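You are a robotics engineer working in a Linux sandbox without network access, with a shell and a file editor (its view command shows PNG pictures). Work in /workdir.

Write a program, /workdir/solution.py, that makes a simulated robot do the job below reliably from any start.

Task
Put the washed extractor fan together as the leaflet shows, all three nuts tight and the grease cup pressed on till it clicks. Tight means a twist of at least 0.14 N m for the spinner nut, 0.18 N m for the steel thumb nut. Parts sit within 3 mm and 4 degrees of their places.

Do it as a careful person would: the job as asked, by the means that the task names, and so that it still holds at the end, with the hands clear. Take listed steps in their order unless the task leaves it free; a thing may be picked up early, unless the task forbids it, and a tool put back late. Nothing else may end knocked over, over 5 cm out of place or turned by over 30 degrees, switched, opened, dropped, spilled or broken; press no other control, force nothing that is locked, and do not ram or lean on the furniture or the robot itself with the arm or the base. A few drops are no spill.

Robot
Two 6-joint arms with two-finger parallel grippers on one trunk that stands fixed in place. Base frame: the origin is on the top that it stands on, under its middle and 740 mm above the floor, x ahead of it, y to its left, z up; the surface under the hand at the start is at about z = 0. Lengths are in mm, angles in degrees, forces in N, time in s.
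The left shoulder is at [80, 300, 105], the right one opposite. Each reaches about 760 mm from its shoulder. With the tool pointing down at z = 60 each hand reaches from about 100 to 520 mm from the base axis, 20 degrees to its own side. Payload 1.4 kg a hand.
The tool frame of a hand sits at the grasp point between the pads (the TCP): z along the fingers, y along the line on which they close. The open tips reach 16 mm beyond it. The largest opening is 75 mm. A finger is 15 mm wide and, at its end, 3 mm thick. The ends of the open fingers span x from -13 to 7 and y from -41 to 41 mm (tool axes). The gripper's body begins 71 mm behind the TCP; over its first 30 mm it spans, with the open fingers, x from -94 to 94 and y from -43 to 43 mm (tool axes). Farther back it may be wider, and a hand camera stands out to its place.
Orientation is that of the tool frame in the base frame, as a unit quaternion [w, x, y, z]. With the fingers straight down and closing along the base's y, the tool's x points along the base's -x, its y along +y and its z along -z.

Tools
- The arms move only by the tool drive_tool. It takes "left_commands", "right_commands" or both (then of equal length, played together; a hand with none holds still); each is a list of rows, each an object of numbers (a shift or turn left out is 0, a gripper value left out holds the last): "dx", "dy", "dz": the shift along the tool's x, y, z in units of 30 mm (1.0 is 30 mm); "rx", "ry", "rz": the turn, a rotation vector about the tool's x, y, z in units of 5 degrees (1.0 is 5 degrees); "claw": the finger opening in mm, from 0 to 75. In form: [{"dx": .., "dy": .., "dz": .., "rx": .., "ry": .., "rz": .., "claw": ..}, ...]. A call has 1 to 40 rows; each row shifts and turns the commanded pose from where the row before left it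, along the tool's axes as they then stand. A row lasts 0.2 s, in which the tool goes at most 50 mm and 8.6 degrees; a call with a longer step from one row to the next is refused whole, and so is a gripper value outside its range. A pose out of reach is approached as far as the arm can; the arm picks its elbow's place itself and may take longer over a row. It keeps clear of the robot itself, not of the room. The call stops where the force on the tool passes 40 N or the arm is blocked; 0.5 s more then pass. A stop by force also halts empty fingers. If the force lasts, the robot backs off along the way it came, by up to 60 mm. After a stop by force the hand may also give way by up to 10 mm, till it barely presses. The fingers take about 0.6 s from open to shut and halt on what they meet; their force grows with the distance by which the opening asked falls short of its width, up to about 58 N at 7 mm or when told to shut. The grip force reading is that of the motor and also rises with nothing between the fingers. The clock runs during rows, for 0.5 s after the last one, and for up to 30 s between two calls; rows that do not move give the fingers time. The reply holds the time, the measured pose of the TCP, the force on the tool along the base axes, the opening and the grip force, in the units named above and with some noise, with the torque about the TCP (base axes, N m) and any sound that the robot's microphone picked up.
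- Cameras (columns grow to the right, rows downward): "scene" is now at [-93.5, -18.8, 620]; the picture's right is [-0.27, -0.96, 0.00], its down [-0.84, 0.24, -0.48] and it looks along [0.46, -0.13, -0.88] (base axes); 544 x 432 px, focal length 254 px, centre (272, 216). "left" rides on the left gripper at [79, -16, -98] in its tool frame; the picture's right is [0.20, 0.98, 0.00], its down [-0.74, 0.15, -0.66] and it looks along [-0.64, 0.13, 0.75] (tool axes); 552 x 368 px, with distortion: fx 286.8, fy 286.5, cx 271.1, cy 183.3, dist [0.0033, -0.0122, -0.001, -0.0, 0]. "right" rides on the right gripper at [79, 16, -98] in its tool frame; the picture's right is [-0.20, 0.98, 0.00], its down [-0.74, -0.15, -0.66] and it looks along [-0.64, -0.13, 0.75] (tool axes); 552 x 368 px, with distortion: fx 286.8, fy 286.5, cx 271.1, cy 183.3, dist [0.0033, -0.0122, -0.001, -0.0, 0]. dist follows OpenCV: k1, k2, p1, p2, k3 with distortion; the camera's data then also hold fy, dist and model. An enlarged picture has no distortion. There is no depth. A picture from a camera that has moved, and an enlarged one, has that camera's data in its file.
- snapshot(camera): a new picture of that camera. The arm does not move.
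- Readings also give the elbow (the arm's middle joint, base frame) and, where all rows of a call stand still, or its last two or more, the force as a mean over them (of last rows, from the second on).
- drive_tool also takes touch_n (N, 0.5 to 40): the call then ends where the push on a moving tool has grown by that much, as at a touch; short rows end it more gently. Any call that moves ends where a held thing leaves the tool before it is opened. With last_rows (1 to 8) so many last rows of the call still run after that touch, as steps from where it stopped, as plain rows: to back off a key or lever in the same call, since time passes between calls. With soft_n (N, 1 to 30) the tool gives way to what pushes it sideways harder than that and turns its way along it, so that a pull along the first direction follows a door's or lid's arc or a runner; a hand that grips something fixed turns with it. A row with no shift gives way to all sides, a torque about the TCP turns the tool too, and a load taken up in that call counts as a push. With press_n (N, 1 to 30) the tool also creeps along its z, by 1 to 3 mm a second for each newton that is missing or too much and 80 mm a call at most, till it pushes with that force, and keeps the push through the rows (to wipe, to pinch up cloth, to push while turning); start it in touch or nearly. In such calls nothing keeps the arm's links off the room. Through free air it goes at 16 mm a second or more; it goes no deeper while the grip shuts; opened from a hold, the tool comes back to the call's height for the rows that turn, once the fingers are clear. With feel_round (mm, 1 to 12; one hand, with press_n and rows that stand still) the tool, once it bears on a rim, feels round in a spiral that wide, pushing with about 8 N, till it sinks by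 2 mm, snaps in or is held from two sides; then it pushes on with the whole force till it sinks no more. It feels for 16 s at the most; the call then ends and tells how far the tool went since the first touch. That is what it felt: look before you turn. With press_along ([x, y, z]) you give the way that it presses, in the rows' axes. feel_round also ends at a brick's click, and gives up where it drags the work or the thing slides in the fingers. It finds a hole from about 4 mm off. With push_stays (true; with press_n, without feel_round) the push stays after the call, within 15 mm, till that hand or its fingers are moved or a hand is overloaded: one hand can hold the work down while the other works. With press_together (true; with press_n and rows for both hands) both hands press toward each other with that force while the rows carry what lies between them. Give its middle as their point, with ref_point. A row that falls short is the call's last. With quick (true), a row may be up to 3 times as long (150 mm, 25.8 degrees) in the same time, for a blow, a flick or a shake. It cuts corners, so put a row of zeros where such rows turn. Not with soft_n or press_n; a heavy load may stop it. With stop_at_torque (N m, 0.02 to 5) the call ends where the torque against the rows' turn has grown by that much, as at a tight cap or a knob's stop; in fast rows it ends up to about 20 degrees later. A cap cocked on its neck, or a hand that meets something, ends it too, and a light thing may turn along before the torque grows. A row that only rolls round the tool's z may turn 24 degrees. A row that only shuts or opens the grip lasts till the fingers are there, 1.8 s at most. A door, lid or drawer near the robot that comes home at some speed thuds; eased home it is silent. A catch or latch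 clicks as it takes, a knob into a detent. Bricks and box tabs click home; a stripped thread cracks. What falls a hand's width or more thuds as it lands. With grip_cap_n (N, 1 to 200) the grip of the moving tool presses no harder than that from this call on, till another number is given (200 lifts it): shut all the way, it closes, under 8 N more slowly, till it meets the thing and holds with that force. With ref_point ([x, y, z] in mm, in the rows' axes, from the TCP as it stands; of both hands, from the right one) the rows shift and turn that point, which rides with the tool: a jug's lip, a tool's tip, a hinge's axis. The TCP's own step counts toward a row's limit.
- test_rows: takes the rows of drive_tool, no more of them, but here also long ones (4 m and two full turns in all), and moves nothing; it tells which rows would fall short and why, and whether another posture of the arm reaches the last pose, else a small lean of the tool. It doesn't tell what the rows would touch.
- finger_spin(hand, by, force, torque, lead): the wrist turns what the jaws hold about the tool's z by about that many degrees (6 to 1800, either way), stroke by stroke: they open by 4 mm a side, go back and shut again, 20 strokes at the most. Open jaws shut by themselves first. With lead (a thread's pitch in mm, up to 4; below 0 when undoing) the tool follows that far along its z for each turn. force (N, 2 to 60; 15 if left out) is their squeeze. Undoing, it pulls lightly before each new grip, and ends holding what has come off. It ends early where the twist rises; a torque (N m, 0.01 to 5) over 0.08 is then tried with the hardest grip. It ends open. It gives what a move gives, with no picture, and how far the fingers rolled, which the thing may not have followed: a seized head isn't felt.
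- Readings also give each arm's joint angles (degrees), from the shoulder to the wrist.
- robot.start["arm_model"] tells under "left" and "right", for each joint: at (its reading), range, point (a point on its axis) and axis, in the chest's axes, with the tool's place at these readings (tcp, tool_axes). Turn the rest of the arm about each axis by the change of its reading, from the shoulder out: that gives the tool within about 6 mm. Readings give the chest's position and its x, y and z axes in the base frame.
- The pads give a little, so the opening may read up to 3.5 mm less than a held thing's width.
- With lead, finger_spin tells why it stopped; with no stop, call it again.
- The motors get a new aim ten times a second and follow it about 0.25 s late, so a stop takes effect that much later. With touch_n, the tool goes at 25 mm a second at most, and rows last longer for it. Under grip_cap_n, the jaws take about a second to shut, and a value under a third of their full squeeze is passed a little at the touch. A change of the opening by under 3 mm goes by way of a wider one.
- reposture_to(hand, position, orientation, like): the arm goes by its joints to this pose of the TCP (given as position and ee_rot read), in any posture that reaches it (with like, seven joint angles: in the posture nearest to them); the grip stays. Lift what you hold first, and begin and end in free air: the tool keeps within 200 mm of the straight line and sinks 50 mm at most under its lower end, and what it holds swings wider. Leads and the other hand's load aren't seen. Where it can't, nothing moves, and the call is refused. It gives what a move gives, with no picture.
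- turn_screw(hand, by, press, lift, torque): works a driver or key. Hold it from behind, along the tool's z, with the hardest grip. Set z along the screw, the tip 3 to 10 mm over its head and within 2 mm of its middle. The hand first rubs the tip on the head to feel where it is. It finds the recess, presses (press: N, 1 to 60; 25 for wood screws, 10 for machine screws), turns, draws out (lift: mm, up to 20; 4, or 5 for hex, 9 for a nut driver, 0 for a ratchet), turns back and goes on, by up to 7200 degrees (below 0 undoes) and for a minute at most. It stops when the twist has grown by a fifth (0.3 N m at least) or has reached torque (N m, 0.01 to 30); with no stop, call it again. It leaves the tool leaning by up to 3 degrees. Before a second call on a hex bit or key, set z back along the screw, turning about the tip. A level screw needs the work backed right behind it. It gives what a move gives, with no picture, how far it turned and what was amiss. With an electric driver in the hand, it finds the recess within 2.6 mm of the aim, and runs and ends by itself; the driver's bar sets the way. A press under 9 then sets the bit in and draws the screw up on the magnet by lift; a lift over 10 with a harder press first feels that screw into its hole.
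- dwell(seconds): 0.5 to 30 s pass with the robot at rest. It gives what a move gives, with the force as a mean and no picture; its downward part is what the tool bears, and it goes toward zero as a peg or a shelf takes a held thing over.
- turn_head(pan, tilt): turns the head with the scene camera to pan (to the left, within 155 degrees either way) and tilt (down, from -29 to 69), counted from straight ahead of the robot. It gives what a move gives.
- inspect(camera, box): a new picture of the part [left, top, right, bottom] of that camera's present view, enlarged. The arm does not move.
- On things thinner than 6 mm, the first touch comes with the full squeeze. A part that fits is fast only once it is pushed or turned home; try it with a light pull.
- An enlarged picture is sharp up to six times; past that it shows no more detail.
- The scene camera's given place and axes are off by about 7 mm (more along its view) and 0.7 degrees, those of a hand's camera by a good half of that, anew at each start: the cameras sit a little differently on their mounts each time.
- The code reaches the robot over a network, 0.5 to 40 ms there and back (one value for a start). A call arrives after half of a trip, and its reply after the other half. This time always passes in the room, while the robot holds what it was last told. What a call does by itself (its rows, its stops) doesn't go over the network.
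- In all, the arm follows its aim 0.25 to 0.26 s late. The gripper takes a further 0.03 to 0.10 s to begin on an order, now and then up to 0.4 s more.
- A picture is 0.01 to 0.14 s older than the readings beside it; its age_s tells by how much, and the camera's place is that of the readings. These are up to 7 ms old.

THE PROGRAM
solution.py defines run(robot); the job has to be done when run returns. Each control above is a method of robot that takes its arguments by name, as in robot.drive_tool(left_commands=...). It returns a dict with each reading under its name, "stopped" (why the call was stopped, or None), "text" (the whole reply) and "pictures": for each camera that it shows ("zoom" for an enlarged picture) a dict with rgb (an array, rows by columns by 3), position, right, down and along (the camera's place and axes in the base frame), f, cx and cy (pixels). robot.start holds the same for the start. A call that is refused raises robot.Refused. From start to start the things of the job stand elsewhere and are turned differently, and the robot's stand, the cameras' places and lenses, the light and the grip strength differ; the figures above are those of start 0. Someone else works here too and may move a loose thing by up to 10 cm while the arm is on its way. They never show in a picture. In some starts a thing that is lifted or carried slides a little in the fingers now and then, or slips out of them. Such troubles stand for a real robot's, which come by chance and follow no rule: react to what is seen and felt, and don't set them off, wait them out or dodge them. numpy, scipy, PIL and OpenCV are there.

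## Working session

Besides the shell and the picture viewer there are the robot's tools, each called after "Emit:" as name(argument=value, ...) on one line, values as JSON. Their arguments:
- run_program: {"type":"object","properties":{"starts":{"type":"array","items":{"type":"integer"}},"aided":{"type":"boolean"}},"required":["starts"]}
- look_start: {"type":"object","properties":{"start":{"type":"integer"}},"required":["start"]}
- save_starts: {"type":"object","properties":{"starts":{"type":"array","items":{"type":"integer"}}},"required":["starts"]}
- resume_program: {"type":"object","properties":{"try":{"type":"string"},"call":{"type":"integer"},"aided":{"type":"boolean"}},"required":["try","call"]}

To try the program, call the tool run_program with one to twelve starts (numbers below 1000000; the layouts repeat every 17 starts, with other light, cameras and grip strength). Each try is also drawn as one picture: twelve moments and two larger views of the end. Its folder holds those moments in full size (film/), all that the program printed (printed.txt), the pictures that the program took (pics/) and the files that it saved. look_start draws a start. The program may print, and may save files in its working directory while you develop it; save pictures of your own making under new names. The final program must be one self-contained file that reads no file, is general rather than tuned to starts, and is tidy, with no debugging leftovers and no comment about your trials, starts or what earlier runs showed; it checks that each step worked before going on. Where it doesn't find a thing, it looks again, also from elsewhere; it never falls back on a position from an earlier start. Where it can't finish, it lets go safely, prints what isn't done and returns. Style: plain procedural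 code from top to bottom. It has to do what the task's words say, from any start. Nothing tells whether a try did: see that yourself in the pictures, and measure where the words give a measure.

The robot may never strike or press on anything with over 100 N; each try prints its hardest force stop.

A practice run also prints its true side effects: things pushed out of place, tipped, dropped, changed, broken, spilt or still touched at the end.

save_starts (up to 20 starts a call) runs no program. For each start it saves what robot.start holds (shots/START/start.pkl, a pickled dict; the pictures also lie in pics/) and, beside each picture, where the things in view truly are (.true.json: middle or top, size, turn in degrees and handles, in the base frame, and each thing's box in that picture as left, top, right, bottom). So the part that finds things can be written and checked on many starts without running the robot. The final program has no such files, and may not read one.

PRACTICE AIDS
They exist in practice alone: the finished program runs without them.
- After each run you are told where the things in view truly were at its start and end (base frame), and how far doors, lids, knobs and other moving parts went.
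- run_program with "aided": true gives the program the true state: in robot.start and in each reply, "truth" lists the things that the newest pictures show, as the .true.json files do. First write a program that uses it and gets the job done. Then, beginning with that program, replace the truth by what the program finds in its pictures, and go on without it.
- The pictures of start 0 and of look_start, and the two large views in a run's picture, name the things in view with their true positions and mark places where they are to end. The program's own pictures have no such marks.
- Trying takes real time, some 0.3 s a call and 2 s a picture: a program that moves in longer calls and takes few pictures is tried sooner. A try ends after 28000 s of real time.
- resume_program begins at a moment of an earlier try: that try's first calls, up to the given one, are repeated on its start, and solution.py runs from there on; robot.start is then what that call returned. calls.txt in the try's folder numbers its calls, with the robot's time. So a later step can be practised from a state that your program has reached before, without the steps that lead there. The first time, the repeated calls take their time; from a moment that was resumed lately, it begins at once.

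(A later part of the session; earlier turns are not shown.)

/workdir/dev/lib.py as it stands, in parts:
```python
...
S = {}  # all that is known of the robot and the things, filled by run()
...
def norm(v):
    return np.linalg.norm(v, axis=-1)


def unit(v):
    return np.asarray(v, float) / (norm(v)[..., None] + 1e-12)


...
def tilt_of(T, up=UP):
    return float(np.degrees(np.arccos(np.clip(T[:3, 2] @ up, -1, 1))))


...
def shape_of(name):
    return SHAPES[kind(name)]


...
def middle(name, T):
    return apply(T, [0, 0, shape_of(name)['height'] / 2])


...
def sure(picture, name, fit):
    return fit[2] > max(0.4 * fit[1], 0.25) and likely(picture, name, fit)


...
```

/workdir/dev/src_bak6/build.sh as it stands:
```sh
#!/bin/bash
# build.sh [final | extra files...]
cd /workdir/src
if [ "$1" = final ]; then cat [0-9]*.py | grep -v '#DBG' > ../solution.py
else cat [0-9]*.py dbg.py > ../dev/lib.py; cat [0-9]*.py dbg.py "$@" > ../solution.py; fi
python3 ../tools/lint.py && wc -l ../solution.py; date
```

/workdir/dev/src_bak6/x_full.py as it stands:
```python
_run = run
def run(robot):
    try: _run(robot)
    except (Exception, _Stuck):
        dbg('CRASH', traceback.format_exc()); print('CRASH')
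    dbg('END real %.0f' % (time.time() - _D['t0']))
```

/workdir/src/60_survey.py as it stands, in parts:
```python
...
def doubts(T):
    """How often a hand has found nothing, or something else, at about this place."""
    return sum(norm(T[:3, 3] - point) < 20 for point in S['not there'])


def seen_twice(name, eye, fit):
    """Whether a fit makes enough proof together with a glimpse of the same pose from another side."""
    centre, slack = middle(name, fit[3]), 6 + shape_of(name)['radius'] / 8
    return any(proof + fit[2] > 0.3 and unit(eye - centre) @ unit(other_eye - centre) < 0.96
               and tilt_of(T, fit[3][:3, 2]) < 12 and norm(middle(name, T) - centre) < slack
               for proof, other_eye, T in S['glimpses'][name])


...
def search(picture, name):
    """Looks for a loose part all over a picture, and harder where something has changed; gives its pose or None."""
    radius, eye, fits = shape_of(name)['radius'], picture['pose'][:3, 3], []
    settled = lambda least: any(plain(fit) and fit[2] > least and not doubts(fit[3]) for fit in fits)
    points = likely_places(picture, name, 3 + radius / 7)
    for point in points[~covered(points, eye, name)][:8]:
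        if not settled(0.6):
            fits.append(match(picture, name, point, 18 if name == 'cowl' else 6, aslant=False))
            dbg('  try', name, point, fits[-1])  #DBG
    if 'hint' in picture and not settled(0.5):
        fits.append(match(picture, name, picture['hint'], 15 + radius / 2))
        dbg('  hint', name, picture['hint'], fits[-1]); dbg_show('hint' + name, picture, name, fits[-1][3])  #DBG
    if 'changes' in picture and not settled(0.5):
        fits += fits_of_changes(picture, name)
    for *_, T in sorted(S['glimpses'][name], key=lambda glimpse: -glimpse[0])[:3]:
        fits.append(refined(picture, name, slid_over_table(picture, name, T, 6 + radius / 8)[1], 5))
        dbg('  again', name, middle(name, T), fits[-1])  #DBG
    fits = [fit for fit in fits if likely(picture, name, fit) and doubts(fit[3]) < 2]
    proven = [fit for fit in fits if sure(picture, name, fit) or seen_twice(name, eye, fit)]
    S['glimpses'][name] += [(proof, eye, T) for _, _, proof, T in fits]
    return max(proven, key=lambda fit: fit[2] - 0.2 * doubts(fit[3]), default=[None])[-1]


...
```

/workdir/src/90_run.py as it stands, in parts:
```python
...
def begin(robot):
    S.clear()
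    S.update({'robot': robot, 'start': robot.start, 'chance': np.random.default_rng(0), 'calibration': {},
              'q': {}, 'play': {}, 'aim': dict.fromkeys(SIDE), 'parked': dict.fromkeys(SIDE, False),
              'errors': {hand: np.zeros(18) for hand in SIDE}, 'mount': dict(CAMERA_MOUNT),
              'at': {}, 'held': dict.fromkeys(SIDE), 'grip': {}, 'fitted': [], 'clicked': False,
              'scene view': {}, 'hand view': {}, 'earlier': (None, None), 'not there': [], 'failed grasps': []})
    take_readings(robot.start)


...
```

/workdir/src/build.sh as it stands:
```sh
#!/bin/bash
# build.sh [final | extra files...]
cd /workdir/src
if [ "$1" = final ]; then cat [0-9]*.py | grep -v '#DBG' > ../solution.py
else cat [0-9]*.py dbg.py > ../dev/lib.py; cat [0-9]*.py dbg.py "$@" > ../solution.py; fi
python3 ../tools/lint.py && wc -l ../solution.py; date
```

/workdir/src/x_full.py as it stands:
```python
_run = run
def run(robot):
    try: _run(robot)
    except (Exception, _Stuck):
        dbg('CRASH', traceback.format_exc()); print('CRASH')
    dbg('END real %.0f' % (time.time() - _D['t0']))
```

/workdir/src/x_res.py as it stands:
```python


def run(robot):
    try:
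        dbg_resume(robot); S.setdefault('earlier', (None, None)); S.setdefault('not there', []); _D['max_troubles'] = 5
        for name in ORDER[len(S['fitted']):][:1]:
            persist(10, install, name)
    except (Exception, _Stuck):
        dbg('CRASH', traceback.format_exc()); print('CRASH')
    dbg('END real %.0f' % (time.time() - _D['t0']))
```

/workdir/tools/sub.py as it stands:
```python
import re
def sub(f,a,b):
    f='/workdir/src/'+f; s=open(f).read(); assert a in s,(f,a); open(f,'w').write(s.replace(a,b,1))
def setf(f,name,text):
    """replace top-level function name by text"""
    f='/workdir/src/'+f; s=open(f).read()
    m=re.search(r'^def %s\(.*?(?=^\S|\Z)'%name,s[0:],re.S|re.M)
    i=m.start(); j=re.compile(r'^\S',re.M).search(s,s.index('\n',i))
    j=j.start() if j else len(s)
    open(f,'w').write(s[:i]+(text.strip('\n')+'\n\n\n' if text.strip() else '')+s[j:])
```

```bash
cd /workdir; cat /tmp/o1 /tmp/o2 | cut -c1-170; cat tools/lint.py | tail -12
```

```text
034_start12 thumb 1 [306.0, -149.0, 20.0, 1.0, 90.0]
pano 12s None N51/100/3@1,31 N44/100/6@13,160 N36/100/-6@18,48
[array([ 304., -146.,   12.]), array([ 324., -130.,   12.]), array([ 276., -146.,   12.])]
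753 11s None T72/100/8@8,89 T73/100/8@8,89 H73/100/7@8,89
754 5s None H58/100/3@14,7
758 11s FOUND off [ 6 -2  3] tilt 89 T71/100/25@7,89 H71/100/26@7,89 A71/100/26@6,89 A71/100/26@6,89 A71/100/26@6,89
759 5s FOUND off [ 6 -1  2] tilt 86 T72/100/13@6,2 H71/100/8@14,31 A77/100/40@6,86 A77/100/40@6,86 A75/100/40@6,86
763 10s None H45/22/-10@3,60
764 5s None H47/44/-9@8,0
768 8s FOUND off [6 1 2] tilt 89 T69/100/29@6,89 T69/100/29@6,89 H69/100/29@6,89 A70/100/31@6,89 A70/100/31@6,89 A69/100/31@6,89
769 7s FOUND off [6 2 2] tilt 87 H57/100/6@4,33 A66/100/29@6,86 A66/100/29@6,86 A64/100/32@6,87
773 12s FOUND off [10  1  2] tilt 90 T82/79/16@10,90 H50/27/-5@24,120 A79/79/12@9,90 A80/79/12@9,90 A80/79/11@9,89
774 5s FOUND off [9 1 1] tilt 89 H41/100/-11@6,94 A66/100/13@8,89 A64/100/19@9,89
778 12s FOUND off [ 7 -1  2] tilt 89 T70/100/8@6,90 H70/100/8@6,90 A70/100/9@6,89 A69/100/8@6,89 A70/100/9@6,89
779 7s FOUND off [ 6 -1  2] tilt 88 H73/100/17@12,43 A64/100/14@6,87 A67/100/17@6,88 A64/100/17@6,87
785 4s None T74/100/8@570,92
805 4s None T63/45/10@408,177 A60/67/4@6,88 A60/67/4@6,88 A60/67/4@6,88
809 5s FOUND off [4 2 1] tilt 91 T71/100/19@14,42 H77/100/32@4,91 A74/100/23@6,88 A74/100/23@6,88 A74/100/23@6,88
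813 3s FOUND off [-18 124  -7] tilt 1 T100/70/28@125,1
827 5s None T61/81/4@9,0 H66/71/21@10,25
831 4s FOUND off [ 9 -1  2] tilt 87 A66/100/17@9,87 A67/100/17@9,87 A66/100/17@9,87
835 6s FOUND off [5 1 1] tilt 88 H77/100/31@6,89 A72/100/32@5,88 A75/100/32@5,88 A72/100/32@5,88
839 4s None T82/100/3@228,45
871 4s FOUND off [ 9 -1  0] tilt 88 T70/100/21@9,88 A76/100/21@8,88 A76/100/22@8,88 A76/100/21@8,88
875 4s None T78/64/8@267,46
879 7s None H40/100/-13@7,0 A68/100/3@8,88 A67/100/4@8,88
031_start93 guard [353.0, -38.0, 75.0, 136.0, 33.0]
pano 52s None N74/99/31@5,37 N12/8/6@132,1 N37/100/9@110,45
[array([352.81, -32.92,  74.48]), array([270.9 ,  36.62,  65.  ]), array([ 226.98, -106.13,   65.  ])]
691 52s None H56/41/1@40,32
692 31s None H56/100/3@80,33
697 19s None H85/30/15@39,33
704 14s None H65/6/0@68,2
709 26s FOUND off [ 28  12 -44] tilt 32 H78/85/35@54,32 A63/86/14@6,35
716 15s FOUND off [ 4  6 -1] tilt 35 A72/74/10@89,32 A64/65/5@5,36 A74/69/15@7,35
721 14s FOUND off [2 7 0] tilt 32 A67/53/19@61,31 A97/44/56@7,32 A97/44/56@7,32
737 7s FOUND off [ 2  4 -1] tilt 32 A89/58/28@4,32 A89/58/28@4,32 A63/54/3@67,31
741 19s FOUND off [4 5 1] tilt 32 H68/67/21@62,32 A92/64/72@6,32 A92/64/72@6,32
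747 13s FOUND off [-3  2  1] tilt 32 H65/75/3@55,31 A77/67/16@3,32 A77/67/16@3,32 A78/67/16@3,32
751 12s None H55/3/1@74,38 A91/89/4@2,32 A91/89/4@2,32 A92/89/4@1,32
031_start107 wheel [286.0, 409.0, 68.0, 7.0, 64.0]
pano 17s None N31/100/-1@108,60 N41/69/11@185,67 N20/29/4@616,1
[array([313.5 , 414.78,  65.  ]), array([106.01, 412.92,  65.  ]), array([687.74, 600.04,  65.  ])]
342 9s None H92/61/24@6,63
346 17s None H23/37/-6@84,74 A72/70/5@4,64
347 10s None H24/59/-13@86,76 A62/96/5@5,64 A62/96/5@5,64
371 7s FOUND off [-4 -5 -2] tilt 63 H37/40/-5@52,2 A90/46/14@7,63 A89/46/13@7,63 A89/46/13@7,63
375 5s FOUND off [-7 -5 -1] tilt 64 H36/76/-6@62,64 A80/75/11@9,64 A78/76/11@8,64 A78/76/11@8,64
383 6s FOUND off [-6 -4 -2] tilt 65 H38/33/-7@69,0 A76/79/6@7,65 A77/79/7@7,65 A77/79/7@7,65
399 8s None H31/42/-10@51,3
403 7s None H37/79/-6@28,31
431 4s FOUND off [-6 -3 -2] tilt 65 A74/76/6@7,65 A74/77/5@7,65 A74/77/5@7,65
439 8s FOUND off [-2 -4 -4] tilt 63 H85/84/21@5,63 A85/84/20@5,63 A84/84/20@5,63 A83/84/21@5,63
031_start117 wheel [374.0, 245.0, 67.0, -154.0, 47.0]
pano 16s None N43/90/10@71,47 N18/53/0@604,59 N7/65/-9@186,0
[array([374.67, 240.86,  65.  ]), array([619.25, 626.25,  65.  ]), array([411.73, 383.53,  65.  ])]
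323 16s None H86/46/14@9,46
324 13s None H92/79/28@9,46 A92/79/28@9,46
328 18s None H22/68/-21@38,1
329 10s None H35/92/-6@49,57
365 9s FOUND off [ 8  3 -2] tilt 46 H80/85/18@8,46 A80/85/17@8,46 A80/85/17@8,46 A80/85/17@7,46
373 7s FOUND off [10  2 -6] tilt 48 H81/91/19@11,48 A81/91/17@10,48 A80/91/16@10,48 A79/91/16@9,48
377 4s None H48/39/-3@56,0
    if final and st&set(names): print('shadow in',f.name,st&set(names))
    for c in ast.walk(f):
        if isinstance(c,ast.Call) and isinstance(c.func,ast.Name) and c.func.id not in st and isinstance(G.get(c.func.id),types.FunctionType) and not any(isinstance(a,ast.Starred) for a in c.args):
            try: inspect.signature(G[c.func.id]).bind(*c.args,**{k.arg:0 for k in c.keywords if k.arg})
            except TypeError as e: print('BAD CALL',c.lineno,c.func.id,e)
if final:
    loads=[x.id for x in ast.walk(t) if isinstance(x,ast.Name) and isinstance(x.ctx,ast.Load)]
    for what,v in (('unused',[n for n in names if n not in loads+['run']]),('long',[i+1 for i,l in enumerate(src.split('\n')) if len(l)>135]),('blank',re.findall(r'\n{4,}',src))):
        if v: print(what,v)
keys=set(re.findall(r"\bS\['([a-z ]+)'\]",src)); init=src[src.index('def begin'):src.index('def look_round')]
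miss=[k for k in keys if "'%s'"%k not in init and k not in ('read','scene','board','hands')]
if miss: print('STATE KEYS',miss)
```

```bash
cd /workdir/src; PYTHONPATH=../tools python3 - <<'EOF'
from sub import *
setf('60_survey.py','seen_twice','''def backing(name, eye, T):
    """The most proof that a glimpse from another side has given for about this pose of a part."""
    centre, slack = middle(name, T), 6 + shape_of(name)['radius'] / 8
    return max((proof for proof, other_eye, G in S['glimpses'][name] if unit(eye - centre) @ unit(other_eye - centre) < 0.96
                and tilt_of(G, T[:3, 2]) < 12 and norm(middle(name, G) - centre) < slack), default=0)
''')
sub('60_survey.py','''    proven = [fit for fit in fits if sure(picture, name, fit) or seen_twice(name, eye, fit)]
    S['glimpses'][name] += [(proof, eye, T) for _, _, proof, T in fits]
    return max(proven, key=lambda fit: fit[2] - 0.2 * doubts(fit[3]), default=[None])[-1]
''','''    in_all = lambda fit: fit[2] + backing(name, eye, fit[3])
    proven = [fit for fit in fits if sure(picture, name, fit) or in_all(fit) > max(fit[2], 0.3)]
    S['glimpses'][name] += [(proof, eye, T) for _, _, proof, T in fits]
    return max(proven, key=lambda fit: in_all(fit) - 0.2 * doubts(fit[3]), default=[None])[-1]
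''')
sub('90_run.py',"'not there': [], 'failed grasps': []})","'glimpses': {}, 'not there': [], 'failed grasps': []})")
EOF
./build.sh x_res.py
```

```text
2131 ../solution.py
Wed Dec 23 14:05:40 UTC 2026
```

Emit:
resume_program(try="034_start12", call=715, aided=true)

```text
start 12: the program ran to its end; ended at 1169 s after 210 calls; force stops 0; side effects: none; picture: runs/035_start12/film.png
truly, at the start (base frame, mm): fan motor plate middle [274.0, 200.0, 68.0], turned 20.0 degrees; shaft spacer middle [188.0, -96.0, 13.0], turned 2.0 degrees; fan wheel middle [174.0, 483.0, 24.0], turned -135.0 degrees; fan cowl middle [415.0, 525.0, 53.0], turned 97.0 degrees; wire guard middle [410.0, -196.0, 18.0], turned -7.0 degrees; spinner nut middle [179.0, -163.0, 18.0], turned -114.0 degrees; steel thumb nut middle [261.0, -224.0, 16.0], turned 102.0 degrees; steel thumb nut middle [288.0, -59.0, 16.0], turned -47.0 degrees; grease cup middle [408.0, 375.0, 24.0], turned 3.0 degrees; blue prep board middle [325.0, 201.0, 4.0], turned -89.0 degrees; fan leaflet middle [619.0, 168.0, 133.0], turned -91.0 degrees; orange t-shirt middle [284.0, -642.0, 10.0], its own corners (two of the hem, then the upper outer ends) [[492.0, -809.0, 2.0], [489.0, -501.0, 14.0], [261.0, -527.0, 12.0], [259.0, -774.0, 4.0]], the middle of its top edge [83.0, -627.0, 13.0], 63% lying open
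truly, at the end (base frame, mm): fan motor plate middle [273.0, 200.0, 68.0], turned 20.0 degrees; fan wheel middle [270.0, 204.0, 70.0], turned 146.0 degrees; fan cowl middle [274.0, 200.0, 65.0], turned 37.0 degrees; wire guard middle [274.0, 200.0, 120.0], turned -160.0 degrees; spinner nut middle [273.0, 200.0, 97.0], turned -70.0 degrees; steel thumb nut middle [366.0, 235.0, 123.0], turned -135.0 degrees; steel thumb nut middle [288.0, -59.0, 16.0], turned -47.0 degrees; grease cup middle [408.0, 375.0, 24.0], turned 3.0 degrees; blue prep board middle [324.0, 201.0, 4.0], turned -89.0 degrees; fan leaflet middle [619.0, 168.0, 133.0], turned -91.0 degrees
Mishap: the thumb 1 has left the fingers.
```

Emit:
resume_program(try="031_start117", call=285, aided=true)

```text
start 117: the program ran to its end; ended at 468 s after 122 calls; force stops 0; side effects: none; picture: runs/036_start117/film.png
truly, at the start (base frame, mm): fan motor plate middle [338.0, 112.0, 68.0], turned -90.0 degrees; shaft spacer middle [143.0, 98.0, 5.0], turned -7.0 degrees; fan wheel middle [280.0, 327.0, 24.0], turned -90.0 degrees; fan cowl middle [499.0, 488.0, 52.0], turned -94.0 degrees; wire guard middle [382.0, -271.0, 18.0], turned -72.0 degrees; spinner nut middle [414.0, -61.0, 18.0], turned 13.0 degrees; steel thumb nut middle [169.0, -229.0, 11.0], turned 155.0 degrees; steel thumb nut middle [161.0, 42.0, 11.0], turned 90.0 degrees; grease cup middle [451.0, 320.0, 24.0], turned 174.0 degrees; blue prep board middle [338.0, 112.0, 4.0], turned -90.0 degrees; fan leaflet middle [614.0, 102.0, 133.0], turned -90.0 degrees
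truly, at the end (base frame, mm): fan motor plate middle [338.0, 112.0, 68.0], turned -90.0 degrees; shaft spacer middle [338.0, 112.0, 49.0], turned 28.0 degrees; fan wheel middle [334.0, 115.0, 70.0], turned 154.0 degrees; fan cowl middle [499.0, 488.0, 52.0], turned -94.0 degrees; wire guard middle [382.0, -271.0, 18.0], turned -72.0 degrees; spinner nut middle [414.0, -61.0, 18.0], turned 13.0 degrees; steel thumb nut middle [169.0, -229.0, 11.0], turned 155.0 degrees; steel thumb nut middle [161.0, 42.0, 11.0], turned 90.0 degrees; grease cup middle [451.0, 320.0, 24.0], turned 174.0 degrees; blue prep board middle [338.0, 112.0, 4.0], turned -90.0 degrees; fan leaflet middle [614.0, 102.0, 133.0], turned -90.0 degrees
Mishap: the wheel has left the fingers.
```

Emit:
resume_program(try="031_start107", call=303, aided=true)

```text
start 107: the program ran to its end; ended at 542 s after 130 calls; force stops 0; side effects: none; picture: runs/037_start107/film.png
truly, at the start (base frame, mm): fan motor plate middle [302.0, 271.0, 68.0], turned 92.0 degrees; shaft spacer middle [168.0, 225.0, 13.0], turned -55.0 degrees; fan wheel middle [174.0, 512.0, 24.0], turned 54.0 degrees; fan cowl middle [458.0, 616.0, 53.0], turned 119.0 degrees; wire guard middle [419.0, -95.0, 18.0], turned 90.0 degrees; spinner nut middle [439.0, 225.0, 18.0], turned 17.0 degrees; steel thumb nut middle [288.0, -157.0, 16.0], turned -94.0 degrees; steel thumb nut middle [173.0, 96.0, 16.0], turned -120.0 degrees; grease cup middle [332.0, 444.0, 24.0], turned -161.0 degrees; blue prep board middle [322.0, 255.0, 4.0], turned -87.0 degrees; fan leaflet middle [623.0, 227.0, 133.0], turned -88.0 degrees; orange t-shirt middle [284.0, -642.0, 10.0], its own corners (two of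 the hem, then the upper outer ends) [[492.0, -809.0, 2.0], [489.0, -501.0, 14.0], [261.0, -527.0, 12.0], [259.0, -774.0, 4.0]], the middle of its top edge [83.0, -627.0, 13.0], 63% lying open
truly, at the end (base frame, mm): fan motor plate middle [296.0, 275.0, 68.0], turned 88.0 degrees; shaft spacer middle [296.0, 275.0, 49.0], turned 93.0 degrees; fan wheel middle [297.0, 270.0, 70.0], turned -74.0 degrees; fan cowl middle [458.0, 616.0, 53.0], turned 119.0 degrees; wire guard middle [419.0, -95.0, 18.0], turned 90.0 degrees; spinner nut middle [439.0, 225.0, 18.0], turned 17.0 degrees; steel thumb nut middle [288.0, -157.0, 16.0], turned -94.0 degrees; steel thumb nut middle [173.0, 96.0, 16.0], turned -120.0 degrees; grease cup middle [350.0, 444.0, 24.0], turned -159.0 degrees; blue prep board middle [322.0, 255.0, 4.0], turned -87.0 degrees; fan leaflet middle [623.0, 227.0, 133.0], turned -88.0 degrees
Mishap: the wheel has left the fingers.
```

Emit:
resume_program(try="031_start105", call=352, aided=true)

```text
start 105: the program ran to its end; ended at 857 s after 353 calls; force stops 0; side effects: none; picture: runs/038_start105/film.png
truly, at the start (base frame, mm): fan motor plate middle [225.0, 101.0, 66.0], turned 167.0 degrees; shaft spacer middle [390.0, 174.0, 13.0], turned -90.0 degrees; fan wheel middle [226.0, 335.0, 24.0], turned 81.0 degrees; fan cowl middle [325.0, 524.0, 53.0], turned -167.0 degrees; wire guard middle [445.0, -262.0, 18.0], turned -59.0 degrees; spinner nut middle [200.0, -133.0, 18.0], turned 29.0 degrees; steel thumb nut middle [416.0, 60.0, 16.0], turned 43.0 degrees; steel thumb nut middle [124.0, -160.0, 8.0], turned 88.0 degrees; grease cup middle [496.0, 370.0, 24.0], turned -80.0 degrees; blue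 prep board middle [338.0, 112.0, 4.0], turned -90.0 degrees; fan leaflet middle [623.0, 112.0, 133.0], turned -90.0 degrees
truly, at the end (base frame, mm): fan motor plate middle [225.0, 101.0, 66.0], turned 167.0 degrees; fan wheel middle [228.0, 104.0, 68.0], turned 47.0 degrees; fan cowl middle [325.0, 524.0, 53.0], turned -167.0 degrees; wire guard middle [445.0, -262.0, 18.0], turned -59.0 degrees; spinner nut middle [224.0, 101.0, 94.0], turned 140.0 degrees; steel thumb nut middle [416.0, 60.0, 16.0], turned 43.0 degrees; steel thumb nut middle [124.0, -160.0, 8.0], turned 88.0 degrees; grease cup middle [496.0, 370.0, 24.0], turned -80.0 degrees; blue prep board middle [338.0, 112.0, 4.0], turned -90.0 degrees; fan leaflet middle [623.0, 112.0, 133.0], turned -90.0 degrees
Mishap: the spinner has left the fingers.
Mishap: too little of the spinner shows.
Mishap: too little of the spinner shows.
```

Emit:
resume_program(try="031_start93", call=653, aided=true)

```text
start 93: the program ran to its end; ended at 1152 s after 146 calls; force stops 0; side effects: none; picture: runs/039_start93/film.png
truly, at the start (base frame, mm): fan motor plate middle [246.0, 70.0, 68.0], turned 167.0 degrees; shaft spacer middle [363.0, -86.0, 13.0], turned 17.0 degrees; fan wheel middle [227.0, 358.0, 24.0], turned 143.0 degrees; fan cowl middle [466.0, 465.0, 53.0], turned 23.0 degrees; wire guard middle [349.0, -258.0, 18.0], turned 83.0 degrees; spinner nut middle [437.0, 15.0, 18.0], turned 133.0 degrees; steel thumb nut middle [170.0, -120.0, 16.0], turned -169.0 degrees; steel thumb nut middle [174.0, -188.0, 16.0], turned 110.0 degrees; grease cup middle [386.0, 292.0, 24.0], turned 46.0 degrees; blue prep board middle [325.0, 93.0, 4.0], turned -91.0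 degrees; fan leaflet middle [631.0, 42.0, 133.0], turned -89.0 degrees
truly, at the end (base frame, mm): fan motor plate middle [246.0, 71.0, 68.0], turned 167.0 degrees; fan wheel middle [250.0, 72.0, 70.0], turned 29.0 degrees; fan cowl middle [245.0, 71.0, 65.0], turned -65.0 degrees; wire guard middle [246.0, 69.0, 120.0], turned 167.0 degrees; spinner nut middle [246.0, 71.0, 97.0], turned -166.0 degrees; steel thumb nut middle [170.0, -120.0, 16.0], turned -169.0 degrees; steel thumb nut middle [174.0, -188.0, 16.0], turned 110.0 degrees; grease cup middle [386.0, 292.0, 24.0], turned 46.0 degrees; blue prep board middle [324.0, 93.0, 4.0], turned -91.0 degrees; fan leaflet middle [631.0, 42.0, 133.0], turned -89.0 degrees
Mishap: the guard has left the fingers.
```

```bash
cd /workdir; grep -E "plate |TROUBLE|move|found|sight|grasp|hold|put down" runs/037_start107/log.txt | cut -c1-260 | head -24; cp -r src dev/src_bak7; cat tools/sum.sh; src/build.sh x_drop.py x_full.py
```

```text
[306 302s] TROUBLE RuntimeError('the wheel has left the fingers') install:1928 > put_on:1745 > offer:1737 > check_hold:1546 > demand:27
[324 310s] found wheel None (((286.00 409.00 68.00) 7.00 64))
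[324 310s] found cup None (((350.00 444.00 24.00) -159.00 0))
[340 341s] found wheel None (((286.00 409.00 68.00) 7.00 64))
[345 351s] found wheel None (((286.00 409.00 68.00) 7.00 64))
[346 351s] found wheel None (((286.00 409.00 68.00) 7.00 64))
[350 375s] found wheel None (((286.00 409.00 68.00) 7.00 64))
[351 375s] found wheel None (((286.00 409.00 68.00) 7.00 64))
[355 405s] found wheel None (((286.00 409.00 68.00) 7.00 64))
[356 405s] found wheel P[284.95 389.78  59.68] z[-0.196, 0.884, 0.425] h7.0 (((286.00 409.00 68.00) 7.00 64))
[357 405s] move wheel left P[ 9.5   0.   37.45] z[-0.423, 0.0, -0.906] h-108.3 P[260. 520.   8.] z[-0.0, -0.0, 1.0] h-20.0
[361 443s] sight wheel (0.87 0.92 0.21 P[283.03 389.62  59.77] z[-0.181, 0.886, 0.428] h47.7) (((286.00 409.00 68.00) 7.00 64))
[363 450s] sight wheel (0.84 0.87 0.16 P[282.81 388.86  59.51] z[-0.177, 0.885, 0.43] h47.9) (((286.00 409.00 68.00) 7.00 64))
[365 458s] grasp wheel [ 0.37 -1.01 -1.15] (-0.30 -0.80 0.40) [ 57.71  17.68 111.1   72.21 -35.1    7.2 ]
[368 461s] hold wheel [ 0.43  0.09 -0.38  0.21  0.72  1.32] 0.84 (82.51 82.51 71.50 68.23) 37.40 (((286.00 409.00 87.00) 5.00 65))
[372 472s] put down wheel P[260. 520.   8.] z[-0.0, -0.0, 1.0] h53.7
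[394 492s] sight wheel (0.95 0.93 0.41 P[258.71 521.03   9.67] z[-0.004, -0.017, 1.0] h54.7) (((263.00 523.00 24.00) -17.00 0))
[396 503s] sight wheel (0.83 0.93 0.34 P[259.   520.56   9.59] z[-0.004, -0.018, 1.0] h54.5) (((263.00 523.00 24.00) -17.00 0))
[399 511s] grasp wheel [-0.84 -0.32 -0.35] (1.40 0.50 0.50) [ 49.29   5.02 115.24  45.72   4.69   1.7 ]
[402 514s] hold wheel [ 0.02 -0.14  0.3   0.12  0.15  0.14] 0.83 (174.14 174.14 151.79 151.20) 37.70 (((262.00 522.00 42.00) -17.00 1))
[405 521s] hold wheel [-0.19 -0.05  0.27  0.07 -0.38 -0.15] 0.82 (150.33 150.33 131.73 130.87) 37.70 (((295.00 271.00 137.00) -73.00 1))
#!/bin/bash
cd /workdir/runs
for d in $1*; do echo "== $d $(grep -c 'SAVE done' $d/log.txt)/8 $(grep END $d/log.txt)"; grep -e TROUBLE -e CRASH -e '^[A-Za-z]*Error' $d/log.txt | sed 's/RuntimeError//; s/:[0-9]* >/ >/g' | cut -c1-${2:-200}; done
2148 ../solution.py
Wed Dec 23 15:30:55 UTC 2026
```

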